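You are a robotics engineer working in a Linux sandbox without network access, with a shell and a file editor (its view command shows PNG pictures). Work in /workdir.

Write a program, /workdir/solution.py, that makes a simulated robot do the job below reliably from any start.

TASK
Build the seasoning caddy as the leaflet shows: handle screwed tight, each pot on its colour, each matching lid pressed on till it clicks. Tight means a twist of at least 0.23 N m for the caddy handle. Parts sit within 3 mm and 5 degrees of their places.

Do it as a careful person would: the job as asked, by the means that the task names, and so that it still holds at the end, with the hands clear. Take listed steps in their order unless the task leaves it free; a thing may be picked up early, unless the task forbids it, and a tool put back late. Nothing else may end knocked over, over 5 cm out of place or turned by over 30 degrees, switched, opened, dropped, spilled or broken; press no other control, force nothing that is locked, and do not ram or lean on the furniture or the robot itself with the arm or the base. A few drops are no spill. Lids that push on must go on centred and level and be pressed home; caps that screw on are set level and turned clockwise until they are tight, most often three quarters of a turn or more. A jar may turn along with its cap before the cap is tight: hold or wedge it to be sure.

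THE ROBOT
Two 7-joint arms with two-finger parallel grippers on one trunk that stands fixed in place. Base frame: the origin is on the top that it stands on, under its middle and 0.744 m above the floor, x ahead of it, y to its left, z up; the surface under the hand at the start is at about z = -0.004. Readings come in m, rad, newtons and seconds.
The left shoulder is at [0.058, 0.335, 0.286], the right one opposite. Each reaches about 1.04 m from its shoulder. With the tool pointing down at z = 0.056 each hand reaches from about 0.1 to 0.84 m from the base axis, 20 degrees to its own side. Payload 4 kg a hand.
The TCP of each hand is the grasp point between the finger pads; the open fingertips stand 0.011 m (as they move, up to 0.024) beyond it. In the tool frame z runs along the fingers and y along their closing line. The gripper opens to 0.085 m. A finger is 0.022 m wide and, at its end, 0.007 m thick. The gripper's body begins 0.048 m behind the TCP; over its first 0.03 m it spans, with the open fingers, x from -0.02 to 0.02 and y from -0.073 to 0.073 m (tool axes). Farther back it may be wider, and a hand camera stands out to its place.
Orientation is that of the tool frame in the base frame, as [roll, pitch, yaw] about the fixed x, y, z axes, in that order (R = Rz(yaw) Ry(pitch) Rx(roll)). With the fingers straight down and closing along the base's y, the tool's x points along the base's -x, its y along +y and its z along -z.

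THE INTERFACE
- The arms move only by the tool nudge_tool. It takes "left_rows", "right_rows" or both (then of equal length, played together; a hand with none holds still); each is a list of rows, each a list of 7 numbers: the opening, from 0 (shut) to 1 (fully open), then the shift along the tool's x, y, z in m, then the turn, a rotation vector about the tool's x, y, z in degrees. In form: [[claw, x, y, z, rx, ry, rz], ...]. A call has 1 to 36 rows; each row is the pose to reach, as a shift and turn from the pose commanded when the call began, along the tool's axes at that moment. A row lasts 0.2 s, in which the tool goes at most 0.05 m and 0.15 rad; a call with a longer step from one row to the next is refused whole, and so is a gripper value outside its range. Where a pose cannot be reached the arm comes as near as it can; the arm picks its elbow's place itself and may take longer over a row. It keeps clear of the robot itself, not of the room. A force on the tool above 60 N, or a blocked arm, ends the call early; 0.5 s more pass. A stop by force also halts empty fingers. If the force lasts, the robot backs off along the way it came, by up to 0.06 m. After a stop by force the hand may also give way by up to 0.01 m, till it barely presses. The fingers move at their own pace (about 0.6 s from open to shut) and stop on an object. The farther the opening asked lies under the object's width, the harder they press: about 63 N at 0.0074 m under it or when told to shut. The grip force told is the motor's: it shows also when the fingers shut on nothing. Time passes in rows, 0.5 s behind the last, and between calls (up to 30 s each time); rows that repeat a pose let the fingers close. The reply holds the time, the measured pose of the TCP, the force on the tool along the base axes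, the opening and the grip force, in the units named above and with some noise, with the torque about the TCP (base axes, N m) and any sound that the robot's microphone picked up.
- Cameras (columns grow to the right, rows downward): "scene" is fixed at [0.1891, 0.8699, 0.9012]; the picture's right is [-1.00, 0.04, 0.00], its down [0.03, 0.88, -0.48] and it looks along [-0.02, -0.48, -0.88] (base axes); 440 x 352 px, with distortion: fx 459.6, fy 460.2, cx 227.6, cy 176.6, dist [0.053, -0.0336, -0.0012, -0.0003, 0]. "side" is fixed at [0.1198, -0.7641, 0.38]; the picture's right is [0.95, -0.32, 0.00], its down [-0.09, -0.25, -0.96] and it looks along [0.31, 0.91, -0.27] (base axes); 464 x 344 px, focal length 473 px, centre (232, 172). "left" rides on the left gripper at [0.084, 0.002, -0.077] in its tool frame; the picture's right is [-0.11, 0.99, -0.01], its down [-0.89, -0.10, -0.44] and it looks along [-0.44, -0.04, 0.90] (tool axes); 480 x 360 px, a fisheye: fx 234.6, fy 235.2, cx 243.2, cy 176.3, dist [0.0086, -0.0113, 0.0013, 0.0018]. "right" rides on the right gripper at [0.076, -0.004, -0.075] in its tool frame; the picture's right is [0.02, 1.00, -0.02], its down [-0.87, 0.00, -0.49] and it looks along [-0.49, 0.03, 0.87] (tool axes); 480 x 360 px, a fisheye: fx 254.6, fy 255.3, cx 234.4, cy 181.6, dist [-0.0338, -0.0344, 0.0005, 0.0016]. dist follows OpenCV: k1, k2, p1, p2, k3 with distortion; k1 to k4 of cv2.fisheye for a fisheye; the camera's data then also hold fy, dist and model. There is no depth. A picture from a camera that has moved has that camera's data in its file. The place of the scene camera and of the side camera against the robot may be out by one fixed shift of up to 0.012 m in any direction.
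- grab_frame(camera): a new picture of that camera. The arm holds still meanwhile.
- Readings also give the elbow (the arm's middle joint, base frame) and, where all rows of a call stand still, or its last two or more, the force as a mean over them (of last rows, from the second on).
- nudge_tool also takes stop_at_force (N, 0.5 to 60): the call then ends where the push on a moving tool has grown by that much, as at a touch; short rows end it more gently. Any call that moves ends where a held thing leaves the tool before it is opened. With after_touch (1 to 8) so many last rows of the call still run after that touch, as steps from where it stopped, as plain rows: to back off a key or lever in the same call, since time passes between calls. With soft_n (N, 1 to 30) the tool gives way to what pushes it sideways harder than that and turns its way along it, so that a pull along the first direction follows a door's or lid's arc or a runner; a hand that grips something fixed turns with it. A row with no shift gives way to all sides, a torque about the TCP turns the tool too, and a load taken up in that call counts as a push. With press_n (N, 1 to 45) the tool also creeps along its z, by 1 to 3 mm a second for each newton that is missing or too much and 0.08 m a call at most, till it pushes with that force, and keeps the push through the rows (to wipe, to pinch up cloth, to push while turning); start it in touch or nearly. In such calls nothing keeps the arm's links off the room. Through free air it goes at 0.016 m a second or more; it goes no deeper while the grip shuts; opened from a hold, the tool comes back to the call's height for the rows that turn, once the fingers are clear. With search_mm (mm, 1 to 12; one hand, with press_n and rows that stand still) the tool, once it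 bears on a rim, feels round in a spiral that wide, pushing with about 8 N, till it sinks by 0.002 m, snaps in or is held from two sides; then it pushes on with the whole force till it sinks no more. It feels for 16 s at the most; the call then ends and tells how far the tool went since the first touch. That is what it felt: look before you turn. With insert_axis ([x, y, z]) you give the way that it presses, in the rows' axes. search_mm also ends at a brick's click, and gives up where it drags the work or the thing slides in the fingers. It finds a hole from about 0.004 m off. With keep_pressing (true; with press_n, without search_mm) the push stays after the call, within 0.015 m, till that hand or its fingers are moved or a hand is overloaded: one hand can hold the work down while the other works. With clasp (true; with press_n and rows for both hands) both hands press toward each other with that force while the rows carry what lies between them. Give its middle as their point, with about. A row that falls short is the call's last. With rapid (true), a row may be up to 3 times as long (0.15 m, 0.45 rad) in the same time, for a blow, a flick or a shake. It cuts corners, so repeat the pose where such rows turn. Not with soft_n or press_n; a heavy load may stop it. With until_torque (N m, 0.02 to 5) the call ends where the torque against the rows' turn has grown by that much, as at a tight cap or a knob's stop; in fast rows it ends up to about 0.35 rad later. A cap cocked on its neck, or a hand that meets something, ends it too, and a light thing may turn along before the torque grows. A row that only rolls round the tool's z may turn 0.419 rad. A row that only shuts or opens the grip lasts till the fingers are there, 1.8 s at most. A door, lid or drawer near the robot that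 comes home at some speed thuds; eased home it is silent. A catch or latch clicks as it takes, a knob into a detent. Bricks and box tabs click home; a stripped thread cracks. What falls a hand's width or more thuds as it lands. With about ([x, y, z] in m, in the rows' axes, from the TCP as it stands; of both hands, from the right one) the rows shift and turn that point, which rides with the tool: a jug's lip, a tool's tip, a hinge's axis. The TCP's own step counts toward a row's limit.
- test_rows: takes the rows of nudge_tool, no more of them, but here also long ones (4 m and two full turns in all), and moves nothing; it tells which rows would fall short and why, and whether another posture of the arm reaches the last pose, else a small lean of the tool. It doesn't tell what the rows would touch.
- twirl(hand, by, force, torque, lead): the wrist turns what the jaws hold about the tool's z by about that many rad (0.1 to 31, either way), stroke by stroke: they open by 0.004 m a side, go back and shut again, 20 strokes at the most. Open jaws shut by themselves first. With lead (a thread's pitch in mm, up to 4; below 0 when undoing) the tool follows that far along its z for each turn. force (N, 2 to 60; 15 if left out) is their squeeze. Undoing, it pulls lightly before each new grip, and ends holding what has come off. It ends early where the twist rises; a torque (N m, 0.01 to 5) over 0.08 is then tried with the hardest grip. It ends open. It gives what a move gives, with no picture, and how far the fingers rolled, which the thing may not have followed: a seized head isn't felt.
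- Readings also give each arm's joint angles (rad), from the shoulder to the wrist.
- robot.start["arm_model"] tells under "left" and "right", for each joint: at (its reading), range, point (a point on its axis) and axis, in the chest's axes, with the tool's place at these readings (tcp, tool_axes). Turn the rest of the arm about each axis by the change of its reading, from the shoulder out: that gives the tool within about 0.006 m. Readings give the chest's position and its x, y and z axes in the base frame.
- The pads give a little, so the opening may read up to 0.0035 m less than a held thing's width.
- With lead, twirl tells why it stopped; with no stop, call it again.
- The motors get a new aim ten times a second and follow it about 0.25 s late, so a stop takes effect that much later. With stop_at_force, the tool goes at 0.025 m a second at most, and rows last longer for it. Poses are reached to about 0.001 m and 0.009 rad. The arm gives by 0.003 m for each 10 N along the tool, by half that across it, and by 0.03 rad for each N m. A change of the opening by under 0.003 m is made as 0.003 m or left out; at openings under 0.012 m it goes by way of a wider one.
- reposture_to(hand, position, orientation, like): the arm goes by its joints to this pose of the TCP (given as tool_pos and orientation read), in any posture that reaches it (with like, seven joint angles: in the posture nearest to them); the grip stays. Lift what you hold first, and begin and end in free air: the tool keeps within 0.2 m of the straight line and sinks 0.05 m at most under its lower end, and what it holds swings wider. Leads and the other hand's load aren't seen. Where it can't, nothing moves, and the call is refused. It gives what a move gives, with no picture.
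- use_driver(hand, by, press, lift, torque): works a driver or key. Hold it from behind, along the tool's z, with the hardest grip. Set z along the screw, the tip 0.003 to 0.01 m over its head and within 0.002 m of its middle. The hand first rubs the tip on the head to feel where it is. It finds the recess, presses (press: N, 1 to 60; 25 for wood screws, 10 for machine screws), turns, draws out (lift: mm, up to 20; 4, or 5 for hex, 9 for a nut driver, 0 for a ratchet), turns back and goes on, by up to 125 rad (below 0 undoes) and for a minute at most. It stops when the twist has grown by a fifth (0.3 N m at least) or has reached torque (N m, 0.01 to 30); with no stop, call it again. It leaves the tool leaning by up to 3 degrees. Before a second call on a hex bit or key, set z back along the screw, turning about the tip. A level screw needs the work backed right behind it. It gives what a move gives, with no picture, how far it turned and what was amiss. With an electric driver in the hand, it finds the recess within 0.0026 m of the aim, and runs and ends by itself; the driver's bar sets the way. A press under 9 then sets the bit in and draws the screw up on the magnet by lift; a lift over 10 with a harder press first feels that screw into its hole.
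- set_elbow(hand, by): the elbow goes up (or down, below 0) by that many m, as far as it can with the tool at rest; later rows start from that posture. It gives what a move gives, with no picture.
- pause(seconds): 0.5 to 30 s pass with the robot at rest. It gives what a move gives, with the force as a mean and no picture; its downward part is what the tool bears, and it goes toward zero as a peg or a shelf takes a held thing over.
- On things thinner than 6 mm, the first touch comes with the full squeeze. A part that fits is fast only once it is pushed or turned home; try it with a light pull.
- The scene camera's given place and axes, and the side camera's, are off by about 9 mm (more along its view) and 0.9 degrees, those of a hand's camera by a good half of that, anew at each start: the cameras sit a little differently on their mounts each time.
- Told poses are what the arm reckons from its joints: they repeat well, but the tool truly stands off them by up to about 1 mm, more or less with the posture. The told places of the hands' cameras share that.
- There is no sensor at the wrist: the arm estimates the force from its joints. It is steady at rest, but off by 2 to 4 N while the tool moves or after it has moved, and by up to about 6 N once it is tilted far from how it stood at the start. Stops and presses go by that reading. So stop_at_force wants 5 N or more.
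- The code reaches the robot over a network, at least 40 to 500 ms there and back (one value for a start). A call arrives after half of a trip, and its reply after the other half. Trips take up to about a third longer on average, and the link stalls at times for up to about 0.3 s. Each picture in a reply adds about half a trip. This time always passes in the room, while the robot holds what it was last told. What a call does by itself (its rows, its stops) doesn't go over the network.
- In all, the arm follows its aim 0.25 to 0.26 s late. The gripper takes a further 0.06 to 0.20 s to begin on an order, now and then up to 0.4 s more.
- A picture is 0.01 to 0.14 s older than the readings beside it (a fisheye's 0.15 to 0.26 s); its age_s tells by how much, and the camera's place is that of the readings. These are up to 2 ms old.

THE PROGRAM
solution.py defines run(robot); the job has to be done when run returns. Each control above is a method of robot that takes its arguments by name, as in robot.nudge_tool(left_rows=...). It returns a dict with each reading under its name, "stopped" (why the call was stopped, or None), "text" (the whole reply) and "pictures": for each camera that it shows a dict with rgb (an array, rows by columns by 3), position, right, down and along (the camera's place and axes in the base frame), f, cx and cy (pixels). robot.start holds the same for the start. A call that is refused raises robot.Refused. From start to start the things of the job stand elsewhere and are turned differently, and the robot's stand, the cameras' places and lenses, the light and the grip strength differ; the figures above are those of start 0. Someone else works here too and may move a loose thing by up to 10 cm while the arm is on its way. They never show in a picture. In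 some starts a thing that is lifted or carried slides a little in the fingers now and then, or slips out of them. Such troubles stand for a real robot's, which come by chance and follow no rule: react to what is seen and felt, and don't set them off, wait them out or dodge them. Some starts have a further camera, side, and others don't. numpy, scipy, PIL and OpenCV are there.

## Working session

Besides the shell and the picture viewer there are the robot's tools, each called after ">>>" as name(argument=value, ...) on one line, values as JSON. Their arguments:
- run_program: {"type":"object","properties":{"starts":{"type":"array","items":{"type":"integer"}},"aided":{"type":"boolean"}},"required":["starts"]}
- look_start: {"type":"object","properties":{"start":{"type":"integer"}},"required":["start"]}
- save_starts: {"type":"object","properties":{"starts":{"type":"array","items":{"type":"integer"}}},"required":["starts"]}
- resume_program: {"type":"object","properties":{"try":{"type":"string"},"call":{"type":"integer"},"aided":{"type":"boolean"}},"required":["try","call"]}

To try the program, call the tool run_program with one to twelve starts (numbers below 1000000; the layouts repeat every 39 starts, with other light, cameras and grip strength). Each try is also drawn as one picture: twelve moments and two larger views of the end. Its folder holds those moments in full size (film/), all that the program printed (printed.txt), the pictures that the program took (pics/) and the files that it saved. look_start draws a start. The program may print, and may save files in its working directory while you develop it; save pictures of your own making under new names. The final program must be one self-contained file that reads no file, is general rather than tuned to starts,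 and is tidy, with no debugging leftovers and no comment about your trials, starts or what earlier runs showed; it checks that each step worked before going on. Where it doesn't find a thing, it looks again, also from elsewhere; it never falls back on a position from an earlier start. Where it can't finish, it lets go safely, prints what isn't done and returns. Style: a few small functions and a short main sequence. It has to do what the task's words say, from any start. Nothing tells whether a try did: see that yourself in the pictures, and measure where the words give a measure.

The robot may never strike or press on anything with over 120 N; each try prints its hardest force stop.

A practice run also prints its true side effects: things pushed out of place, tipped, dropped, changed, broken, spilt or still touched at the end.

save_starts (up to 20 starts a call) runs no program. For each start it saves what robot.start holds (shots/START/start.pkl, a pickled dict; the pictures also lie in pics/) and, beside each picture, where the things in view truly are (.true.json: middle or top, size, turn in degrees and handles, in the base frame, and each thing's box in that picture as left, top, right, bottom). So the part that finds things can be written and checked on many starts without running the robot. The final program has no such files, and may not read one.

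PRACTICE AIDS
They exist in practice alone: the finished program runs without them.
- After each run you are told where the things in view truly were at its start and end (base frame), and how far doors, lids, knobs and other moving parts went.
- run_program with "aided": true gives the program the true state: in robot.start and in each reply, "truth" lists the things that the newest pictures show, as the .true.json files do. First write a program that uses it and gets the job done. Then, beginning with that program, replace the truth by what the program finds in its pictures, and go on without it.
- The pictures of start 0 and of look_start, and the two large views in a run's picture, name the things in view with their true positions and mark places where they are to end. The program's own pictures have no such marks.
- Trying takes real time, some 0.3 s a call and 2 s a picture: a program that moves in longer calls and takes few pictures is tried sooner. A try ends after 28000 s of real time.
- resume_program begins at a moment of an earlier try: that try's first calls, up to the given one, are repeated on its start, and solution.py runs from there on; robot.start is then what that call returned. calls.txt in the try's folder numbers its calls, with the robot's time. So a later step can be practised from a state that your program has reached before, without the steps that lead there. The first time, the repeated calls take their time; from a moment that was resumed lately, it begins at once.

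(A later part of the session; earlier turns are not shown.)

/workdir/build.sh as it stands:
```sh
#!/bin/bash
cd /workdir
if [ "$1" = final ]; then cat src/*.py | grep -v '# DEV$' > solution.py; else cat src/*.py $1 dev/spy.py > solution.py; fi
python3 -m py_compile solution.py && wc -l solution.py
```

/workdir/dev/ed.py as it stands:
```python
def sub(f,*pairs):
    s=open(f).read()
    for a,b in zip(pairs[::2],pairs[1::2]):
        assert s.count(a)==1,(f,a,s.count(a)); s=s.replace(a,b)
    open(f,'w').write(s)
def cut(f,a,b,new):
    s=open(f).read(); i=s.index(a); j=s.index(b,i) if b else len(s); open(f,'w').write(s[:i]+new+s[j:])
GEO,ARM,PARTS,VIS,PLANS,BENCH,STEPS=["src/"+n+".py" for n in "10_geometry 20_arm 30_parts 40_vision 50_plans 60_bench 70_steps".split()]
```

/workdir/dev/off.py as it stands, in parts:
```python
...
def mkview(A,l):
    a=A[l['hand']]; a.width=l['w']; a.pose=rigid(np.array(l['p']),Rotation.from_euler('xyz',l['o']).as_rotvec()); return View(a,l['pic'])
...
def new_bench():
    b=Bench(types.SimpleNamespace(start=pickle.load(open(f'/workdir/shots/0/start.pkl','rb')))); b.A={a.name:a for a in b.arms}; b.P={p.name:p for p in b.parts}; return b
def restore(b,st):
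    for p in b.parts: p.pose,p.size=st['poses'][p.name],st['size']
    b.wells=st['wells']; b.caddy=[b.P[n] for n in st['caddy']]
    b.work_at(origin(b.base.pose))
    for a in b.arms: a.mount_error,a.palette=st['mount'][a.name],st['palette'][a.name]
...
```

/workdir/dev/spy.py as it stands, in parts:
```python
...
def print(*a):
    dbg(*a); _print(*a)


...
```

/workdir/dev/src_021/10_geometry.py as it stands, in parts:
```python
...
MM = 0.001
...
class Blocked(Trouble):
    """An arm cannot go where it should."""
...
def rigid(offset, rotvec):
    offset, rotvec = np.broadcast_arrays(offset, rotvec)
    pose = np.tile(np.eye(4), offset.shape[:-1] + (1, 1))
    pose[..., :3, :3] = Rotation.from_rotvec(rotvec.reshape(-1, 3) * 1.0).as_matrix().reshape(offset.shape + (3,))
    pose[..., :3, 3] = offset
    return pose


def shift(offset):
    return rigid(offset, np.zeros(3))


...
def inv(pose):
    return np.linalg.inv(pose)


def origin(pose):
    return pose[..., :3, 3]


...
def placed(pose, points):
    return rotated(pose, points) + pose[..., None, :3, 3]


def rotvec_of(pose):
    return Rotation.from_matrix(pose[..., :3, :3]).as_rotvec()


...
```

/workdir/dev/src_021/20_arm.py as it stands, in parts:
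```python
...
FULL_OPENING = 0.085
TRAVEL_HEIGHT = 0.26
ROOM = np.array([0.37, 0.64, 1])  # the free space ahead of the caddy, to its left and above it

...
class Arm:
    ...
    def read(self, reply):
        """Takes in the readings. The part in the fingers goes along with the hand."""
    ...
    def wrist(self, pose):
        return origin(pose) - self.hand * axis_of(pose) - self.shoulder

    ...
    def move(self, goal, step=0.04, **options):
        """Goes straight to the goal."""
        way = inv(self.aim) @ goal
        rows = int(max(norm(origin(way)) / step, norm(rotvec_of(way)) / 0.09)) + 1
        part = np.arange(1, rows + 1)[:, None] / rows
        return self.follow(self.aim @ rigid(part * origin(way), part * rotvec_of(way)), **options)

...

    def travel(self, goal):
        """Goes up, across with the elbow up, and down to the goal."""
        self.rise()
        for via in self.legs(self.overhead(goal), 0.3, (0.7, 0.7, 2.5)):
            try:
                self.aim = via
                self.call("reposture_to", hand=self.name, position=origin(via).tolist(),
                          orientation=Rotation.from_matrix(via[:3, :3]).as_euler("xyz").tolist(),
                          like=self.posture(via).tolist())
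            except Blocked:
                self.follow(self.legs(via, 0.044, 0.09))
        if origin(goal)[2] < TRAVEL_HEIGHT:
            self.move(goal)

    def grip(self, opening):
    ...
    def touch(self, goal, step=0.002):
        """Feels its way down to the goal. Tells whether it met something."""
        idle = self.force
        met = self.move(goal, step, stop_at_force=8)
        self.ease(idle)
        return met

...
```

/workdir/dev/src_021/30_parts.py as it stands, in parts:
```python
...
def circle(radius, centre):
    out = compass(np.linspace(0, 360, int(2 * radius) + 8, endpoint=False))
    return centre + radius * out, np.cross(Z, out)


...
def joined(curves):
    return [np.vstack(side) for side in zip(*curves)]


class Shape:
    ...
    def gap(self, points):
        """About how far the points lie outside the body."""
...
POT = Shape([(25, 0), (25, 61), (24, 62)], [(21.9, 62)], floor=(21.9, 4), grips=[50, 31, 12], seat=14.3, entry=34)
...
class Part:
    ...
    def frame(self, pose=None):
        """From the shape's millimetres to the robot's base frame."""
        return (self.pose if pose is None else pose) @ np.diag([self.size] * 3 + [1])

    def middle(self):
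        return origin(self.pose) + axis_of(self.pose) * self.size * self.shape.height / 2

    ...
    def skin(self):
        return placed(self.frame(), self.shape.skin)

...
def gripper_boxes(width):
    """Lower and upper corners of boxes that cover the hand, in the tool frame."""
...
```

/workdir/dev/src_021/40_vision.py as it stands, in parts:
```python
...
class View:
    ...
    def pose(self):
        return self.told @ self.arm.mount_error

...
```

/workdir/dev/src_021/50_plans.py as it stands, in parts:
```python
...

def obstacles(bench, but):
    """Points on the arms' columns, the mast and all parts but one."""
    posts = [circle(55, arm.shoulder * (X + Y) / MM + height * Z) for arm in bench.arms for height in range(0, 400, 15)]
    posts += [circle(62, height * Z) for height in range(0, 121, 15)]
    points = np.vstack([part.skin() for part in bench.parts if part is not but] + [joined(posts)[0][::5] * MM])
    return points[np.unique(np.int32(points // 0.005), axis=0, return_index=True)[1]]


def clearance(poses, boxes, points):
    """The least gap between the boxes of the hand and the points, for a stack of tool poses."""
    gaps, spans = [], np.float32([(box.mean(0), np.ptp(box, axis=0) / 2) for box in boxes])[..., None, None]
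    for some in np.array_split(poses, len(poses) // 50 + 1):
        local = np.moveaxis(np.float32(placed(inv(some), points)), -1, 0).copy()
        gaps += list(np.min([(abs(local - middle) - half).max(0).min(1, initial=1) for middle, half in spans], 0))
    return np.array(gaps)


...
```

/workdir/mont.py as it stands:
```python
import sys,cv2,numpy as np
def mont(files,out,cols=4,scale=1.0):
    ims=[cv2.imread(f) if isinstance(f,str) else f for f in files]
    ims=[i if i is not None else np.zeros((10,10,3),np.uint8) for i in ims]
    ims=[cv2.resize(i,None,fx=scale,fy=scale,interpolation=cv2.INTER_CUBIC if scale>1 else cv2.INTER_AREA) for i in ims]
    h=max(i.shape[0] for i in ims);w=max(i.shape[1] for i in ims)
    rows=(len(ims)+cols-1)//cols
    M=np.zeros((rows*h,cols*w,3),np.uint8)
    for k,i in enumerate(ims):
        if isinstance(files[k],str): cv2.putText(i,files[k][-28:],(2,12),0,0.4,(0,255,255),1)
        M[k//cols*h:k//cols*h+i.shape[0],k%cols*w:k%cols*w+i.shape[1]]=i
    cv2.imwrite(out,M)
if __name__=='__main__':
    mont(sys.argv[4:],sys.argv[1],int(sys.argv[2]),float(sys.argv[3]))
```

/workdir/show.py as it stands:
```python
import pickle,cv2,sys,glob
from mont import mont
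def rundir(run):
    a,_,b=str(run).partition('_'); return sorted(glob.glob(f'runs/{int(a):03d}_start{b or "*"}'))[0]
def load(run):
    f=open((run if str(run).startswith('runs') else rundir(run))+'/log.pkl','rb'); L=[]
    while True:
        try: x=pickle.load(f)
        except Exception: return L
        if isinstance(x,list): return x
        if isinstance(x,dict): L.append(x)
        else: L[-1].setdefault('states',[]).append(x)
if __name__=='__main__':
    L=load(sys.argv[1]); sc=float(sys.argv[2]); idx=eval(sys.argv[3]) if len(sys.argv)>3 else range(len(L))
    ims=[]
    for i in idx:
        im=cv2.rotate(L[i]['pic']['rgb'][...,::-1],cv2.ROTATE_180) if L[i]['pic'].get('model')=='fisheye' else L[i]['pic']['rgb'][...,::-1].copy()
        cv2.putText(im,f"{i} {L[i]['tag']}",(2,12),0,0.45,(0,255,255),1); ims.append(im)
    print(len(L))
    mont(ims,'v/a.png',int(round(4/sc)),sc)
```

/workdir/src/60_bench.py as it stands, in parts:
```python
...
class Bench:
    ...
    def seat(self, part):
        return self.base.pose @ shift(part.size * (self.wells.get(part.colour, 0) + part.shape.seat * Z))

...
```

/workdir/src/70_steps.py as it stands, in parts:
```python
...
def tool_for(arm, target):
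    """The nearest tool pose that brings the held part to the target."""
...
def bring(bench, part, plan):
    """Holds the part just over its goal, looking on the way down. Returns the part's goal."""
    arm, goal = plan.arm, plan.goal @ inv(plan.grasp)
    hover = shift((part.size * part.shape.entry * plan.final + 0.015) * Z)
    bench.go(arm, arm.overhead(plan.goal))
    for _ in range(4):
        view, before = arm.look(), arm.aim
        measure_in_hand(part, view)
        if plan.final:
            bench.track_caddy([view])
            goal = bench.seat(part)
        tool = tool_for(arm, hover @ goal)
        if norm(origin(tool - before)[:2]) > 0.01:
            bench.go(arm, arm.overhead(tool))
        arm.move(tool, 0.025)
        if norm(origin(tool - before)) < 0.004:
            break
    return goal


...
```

View /workdir/runs/022_start98/film.png

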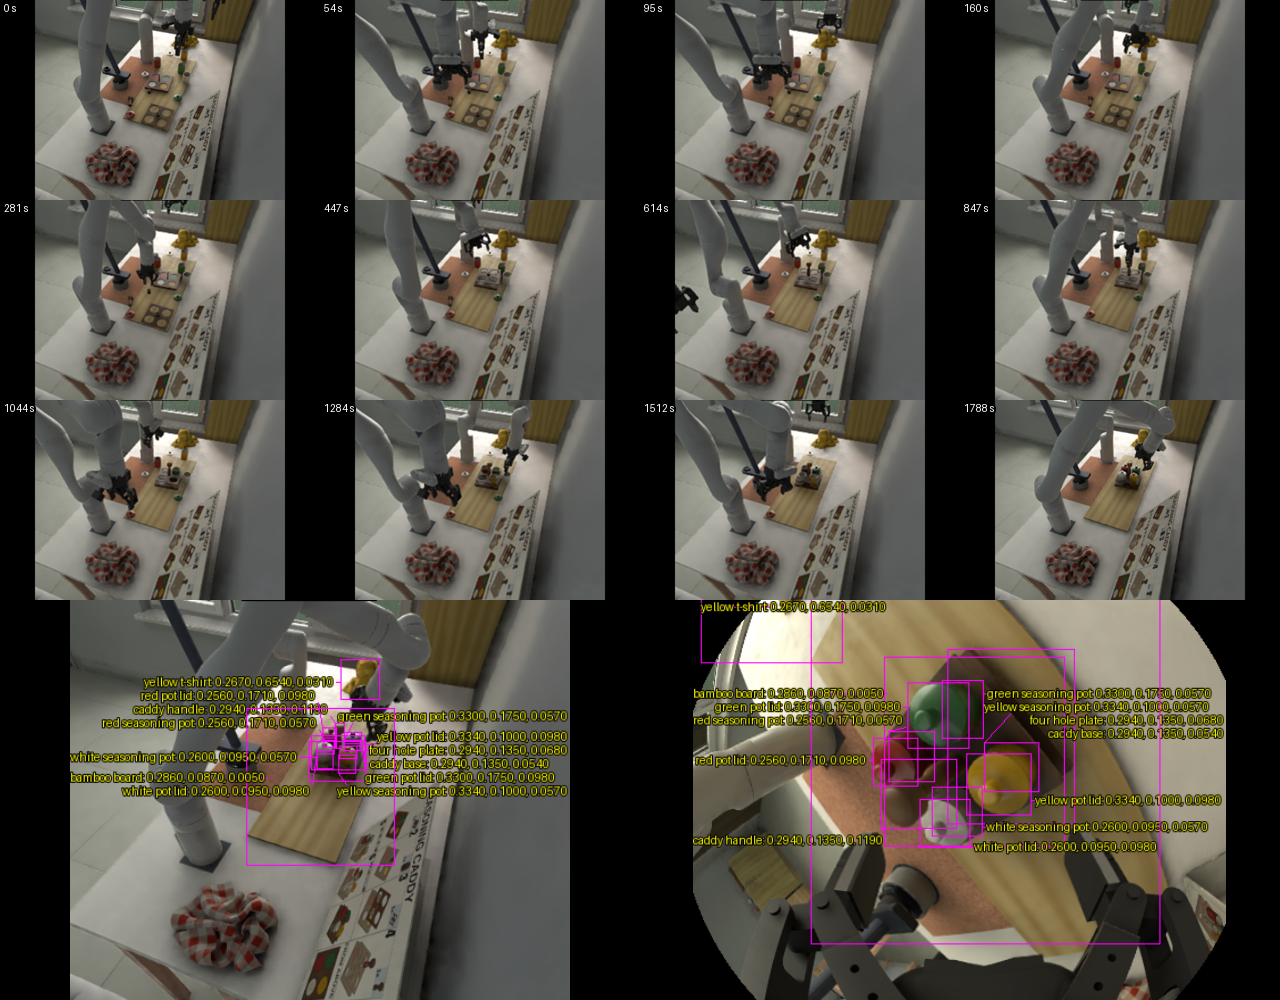

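```bash
cd /workdir && grep "^ *49[4-6]" runs/022_start98/calls.txt | cut -c1-900; grep "PLAN red pot" runs/022_start98/dbg.txt; cat > /tmp/a.py <<'E'
exec(open('dev/off.py').read())
L=load('22_98'); b=new_bench()
restore(b,L[73]['states'][-1][2]); v=mkview(b.A,L[73]); a=b.A['left']; p=b.P['red pot']; a.load=p
hover=shift((p.size*p.shape.entry+0.015)*Z)
tool=tool_for(a,hover@b.seat(p)); print(a.pose,tool,sep='\n')
way=inv(a.pose)@tool; part=np.linspace(0,1,14)[:,None]
T=a.pose@rigid(part*origin(way),part*rotvec_of(way))
for t in T:
    out=[]
    for o in b.parts:
        if o is p: continue
        g=[clearance(t[None],bx[None],o.skin())[0] for bx in gripper_boxes(a.width)]
        if min(g)<0.02: out.append((o.name,int(np.argmin(g)),round(min(g)*1e3,1)))
    pp=t@inv(a.pose)@p.pose
    print(origin(t)*1e3,out,'pot-handle',POT.gap(placed(inv(p.frame(pp)),b.P['handle'].skin())).min().round(1),'wrist',(a.wrist(t)+a.shoulder)*1e3)
print({o.name:(o.middle()*1e3).round() for o in b.parts})
E
python3 /tmp/a.py; grep " r [0-9]* t" runs/022_start98/dbg.txt | awk -F'#' '$2+0<495' | tail -2 | cut -c1-200; python3 show.py 22_98 1.3 "[72,73,74]"
```

```text
494 1067.8 s grab_frame
495 1070.4 s nudge_tool
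496 1072.0 s nudge_tool
PLAN red pot left 7.0 25.0 25.0 50 True
PLAN red pot right 0.9 5.0 5.0 50 True
[[-0.81 -0.56  0.19  0.25]
 [-0.55  0.83  0.13  0.17]
 [-0.23  0.   -0.97  0.26]
 [ 0.    0.    0.    1.  ]]
[[-0.76 -0.56  0.34  0.25]
 [-0.51  0.83  0.23  0.17]
 [-0.41 -0.   -0.91  0.14]
 [ 0.    0.    0.    1.  ]]
[249.2 166.1 259.2] [] pot-handle 32.7 wrist [190.36 126.07 560.41]
[249.27 166.2  249.86] [] pot-handle 25.2 wrist [186.85 123.79 550.01]
[249.34 166.3  240.51] [] pot-handle 19.3 wrist [183.34 121.52 539.56]
[249.41 166.4  231.17] [] pot-handle 14.6 wrist [179.85 119.26 529.04]
[249.48 166.5  221.82] [] pot-handle 13.6 wrist [176.38 117.01 518.46]
[249.55 166.6  212.48] [] pot-handle 12.7 wrist [172.92 114.76 507.83]
[249.61 166.7  203.13] [] pot-handle 12.1 wrist [169.47 112.53 497.13]
[249.68 166.8  193.79] [('handle', 4, np.float32(17.7))] pot-handle 11.5 wrist [166.05 110.31 486.37]
[249.75 166.9  184.44] [('handle', 4, np.float32(10.0))] pot-handle 11.2 wrist [162.63 108.1  475.55]
[249.82 167.   175.1 ] [('handle', 4, np.float32(4.6))] pot-handle 10.9 wrist [159.24 105.9  464.67]
[249.89 167.1  165.75] [('handle', 4, np.float32(1.2))] pot-handle 10.7 wrist [155.87 103.71 453.73]
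[249.96 167.2  156.41] [('handle', 4, np.float32(1.3))] pot-handle 10.6 wrist [152.51 101.54 442.74]
[250.03 167.3  147.06] [('handle', 5, np.float32(-0.6))] pot-handle 10.6 wrist [149.18  99.38 431.68]
[250.1  167.4  137.72] [('handle', 5, np.float32(-0.7))] pot-handle 10.6 wrist [145.87  97.23 420.57]
{'base': array([294., 136.,  54.]), 'spacer': array([295., 136.,  42.]), 'plate': array([295., 136.,  69.]), 'handle': array([295., 136., 118.]), 'green pot': array([330., 175.,  58.]), 'red pot': array([249., 166., 228.]), 'yellow pot': array([325., 418.,  44.]), 'white pot': array([406., 164.,  44.]), 'green lid': array([396.,  -5.,  26.]), 'red lid': array([ 177., -220.,   25.]), 'yellow lid': array([203., 447.,  16.]), 'white lid': array([113., 148.,  16.])}
   #427 repos r 0 t944 p[0.26, -0.2676, 0.3256] q[0.29, -0.24, -0.0, 2.0, -0.0, 1.38, -1.55] F[0.3, -0.8, -1.8] T[0.15, 0.08, -0.26] w0.0848 g0.0  
   #464 repos r 0 t1014 p[0.2629, -0.3828, 0.3253] q[-0.26, -0.23, 0.0, 2.0, 0.0, 1.38, -1.56] F[0.1, 1.0, -0.3] T[-0.06, -0.04, -0.15] w0.0848 g0.0  
133
```

View /workdir/v/a.png

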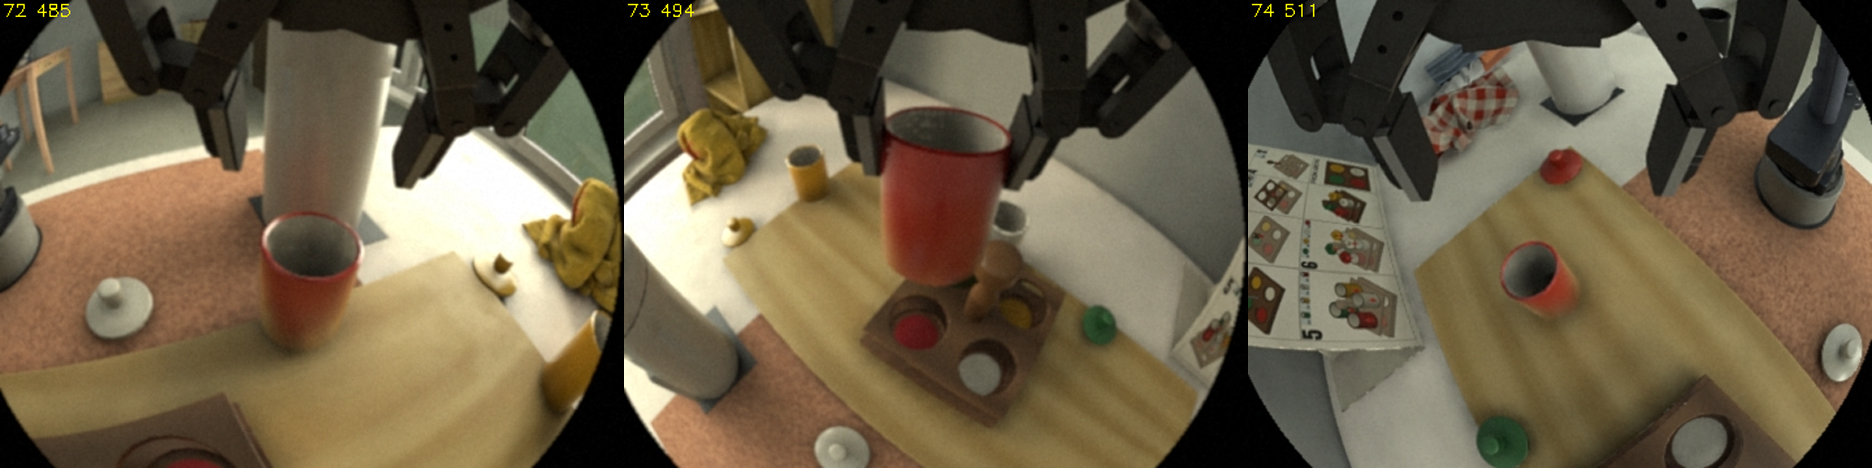

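```bash
cd /workdir && cp -r src dev/src_022 && cat > /tmp/e.py <<'E'
exec(open('dev/ed.py').read())
cut(PLANS,'def obstacles(bench, but):','def clearance(','''def thinned(points):
    return points[np.unique(points // 0.005 @ [1, 1e3, 1e6], return_index=True)[1]]


def obstacles(bench, but):
    """Points on the arms' columns and the mast, and on and under all parts but one: a hand comes in from above."""
    posts = [circle(55, arm.shoulder * (X + Y) / MM + height * Z) for arm in bench.arms for height in range(0, 400, 15)]
    posts += [circle(62, height * Z) for height in range(0, 121, 15)]
    skins = thinned(np.vstack([part.skin() for part in bench.parts if part is not but]))
    points = np.vstack([skins - drop * MM * Z for drop in range(0, 61, 10)])
    return thinned(np.vstack([points[points[:, 2] >= skins[:, 2].min()], joined(posts)[0][::5] * MM]))


''')
sub(ARM,'''        if origin(goal)[2] < TRAVEL_HEIGHT:
            self.move(goal)
''','''        if origin(goal)[2] < TRAVEL_HEIGHT:
            self.descend(goal)
''','''    def travel(self, goal):''','''    def descend(self, goal):
        """Goes down to the goal. In among the parts it goes slowly, and gives up at a touch."""
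        if origin(goal)[2] > CLEAR_HEIGHT:
            self.move(goal)
        elif self.move(goal, stop_at_force=20):
            raise Blocked(f"something is in the {self.name} hand's way")

    def travel(self, goal):''','TRAVEL_HEIGHT = 0.26\n','CLEAR_HEIGHT, TRAVEL_HEIGHT = 0.195, 0.26\n')
sub(STEPS,'arm.move(tool, 0.025)','arm.descend(tool)')
E
python3 /tmp/e.py && sed -n '/^def thinned/,/^def clearance/p' src/50_plans.py && ./build.sh && (timeout 560 python3 t6.py "range(0,39,2)" 0 > o0.txt & timeout 560 python3 t6.py "range(1,39,2)" 0 > o1.txt; wait; cat o0.txt o1.txt | sort -n)
```

```text
def thinned(points):
    return points[np.unique(points // 0.005 @ [1, 1e3, 1e6], return_index=True)[1]]


def obstacles(bench, but):
    """Points on the arms' columns and the mast, and on and under all parts but one: a hand comes in from above."""
    posts = [circle(55, arm.shoulder * (X + Y) / MM + height * Z) for arm in bench.arms for height in range(0, 400, 15)]
    posts += [circle(62, height * Z) for height in range(0, 121, 15)]
    skins = thinned(np.vstack([part.skin() for part in bench.parts if part is not but]))
    points = np.vstack([skins - drop * MM * Z for drop in range(0, 61, 10)])
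    return thinned(np.vstack([points[points[:, 2] >= skins[:, 2].min()], joined(posts)[0][::5] * MM]))


def clearance(poses, boxes, points):
1591 solution.py
0 * l l r16/8:12>l43/45:6 l l l20/30:6 l20/20:5 l l l l 19
1  l l l27/60:10 l r l l l l l l 12
2 * r r l15/60:9 r r r r r r r r 8
3  l l r17/2:12>l48/40:6 l l l l l l l l 17
4  l l l23/60:7 l l l l l l l l 8
5  l r l1/3:12>l48/40:6 l r r l l l l r 21
6  r r r36/50:8 l l l l l r l l 10
7  r r r30/60:8 r r20/20:7 l r11/5:5 r r l r 9
8 * l37/50:9 r r31/55:9 l l l l l l l l 12
9  l l l20/70:13 l l l l l l l l15/15:5 12
10  l l r1/7:12>l48/40:6 l l l15/15:5 l l l l l30/30:10 21
11  r r l6/2:15>l48/40:6 r r l r r r r r 23
12  l l r49/35:5 l l l l l l l l 11
13  l r r11/3:17>r48/40:6 l l l l l l l r 27
14 * l l l21/70:13 l l l10/10:6 l l l l l 12
15  l r l43/55:8 r r l l r r l l 11
16 * l r l2/12:13>l48/40:6 l l30/30:7 l l l r l r 24
17  r r r39/45:7 r r l l r r r r 11
18  l l r7/2:12>l48/40:6 l l l l l l l l 18
19  l l r7/2:12>l48/40:6 l l l10/10:7 l l l l l 18
20  r r l23/60:7 l l l l r r l r 11
21 * l r r21/17:15>r33/55:7 r r51/40:9>r0/0:1 l l r r r r 24
22  l l r18/65:9 l l25/25:5 l l l l l l 11
23  r r r39/45:14 r r45/45:9>r0/0:1 l l r r l r40/40:10>r0/0:1 29
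24 * r26/65:13 r l33/50:6 l l l l l l r l 13
25 * r r r27/60:14 r r r r r r r r 21
26 * l l r33/65:10 l l l19/8:16>l48/40:9>l0/0:1 l l l l l 30
27  l l l36/50:8 l l l5/5:5 l l l l l 11
28  r r r31/55:9 r r l l r r r l 13
29 * r37/55:10 r r16/2:13>r48/40:6 l l l l l l r l 29
30  l r r23/65:11 r r l r5/5:7 r r r r 12
31 * l44/45:16 r r19/8:12>r43/45:6 l l l l l l l l 30
32  r30/30:6 r r35/50:8 r r l r r r r r 9
33 * r r r25/65:11 r l r r9/10:17 r r r r 21
34  l r l1/7:16>l43/45:8 l r l l r l r l 22
35  r r r27/22:14>r48/40:6 r r25/25:5 l l r r l r 24
36  l l r39/45:6 l l l l l l l l 9
37 * r r r23/65:9 r r r r22/25:5 r r l r 14
38  r r r20/60:10 r r l r r r r r 15
```

```bash
cd /workdir && ./build.sh && grep -n "def descend\|def recheck\|def thinned\|arm.descend\|self.descend" solution.py && ls runs | tail -2
```

```text
1591 solution.py
242:    def descend(self, goal):
261:            self.descend(goal)
829:def thinned(points):
1231:        arm.descend(tool)
1339:def recheck(bench, pot):
022_start98
022_start99
```

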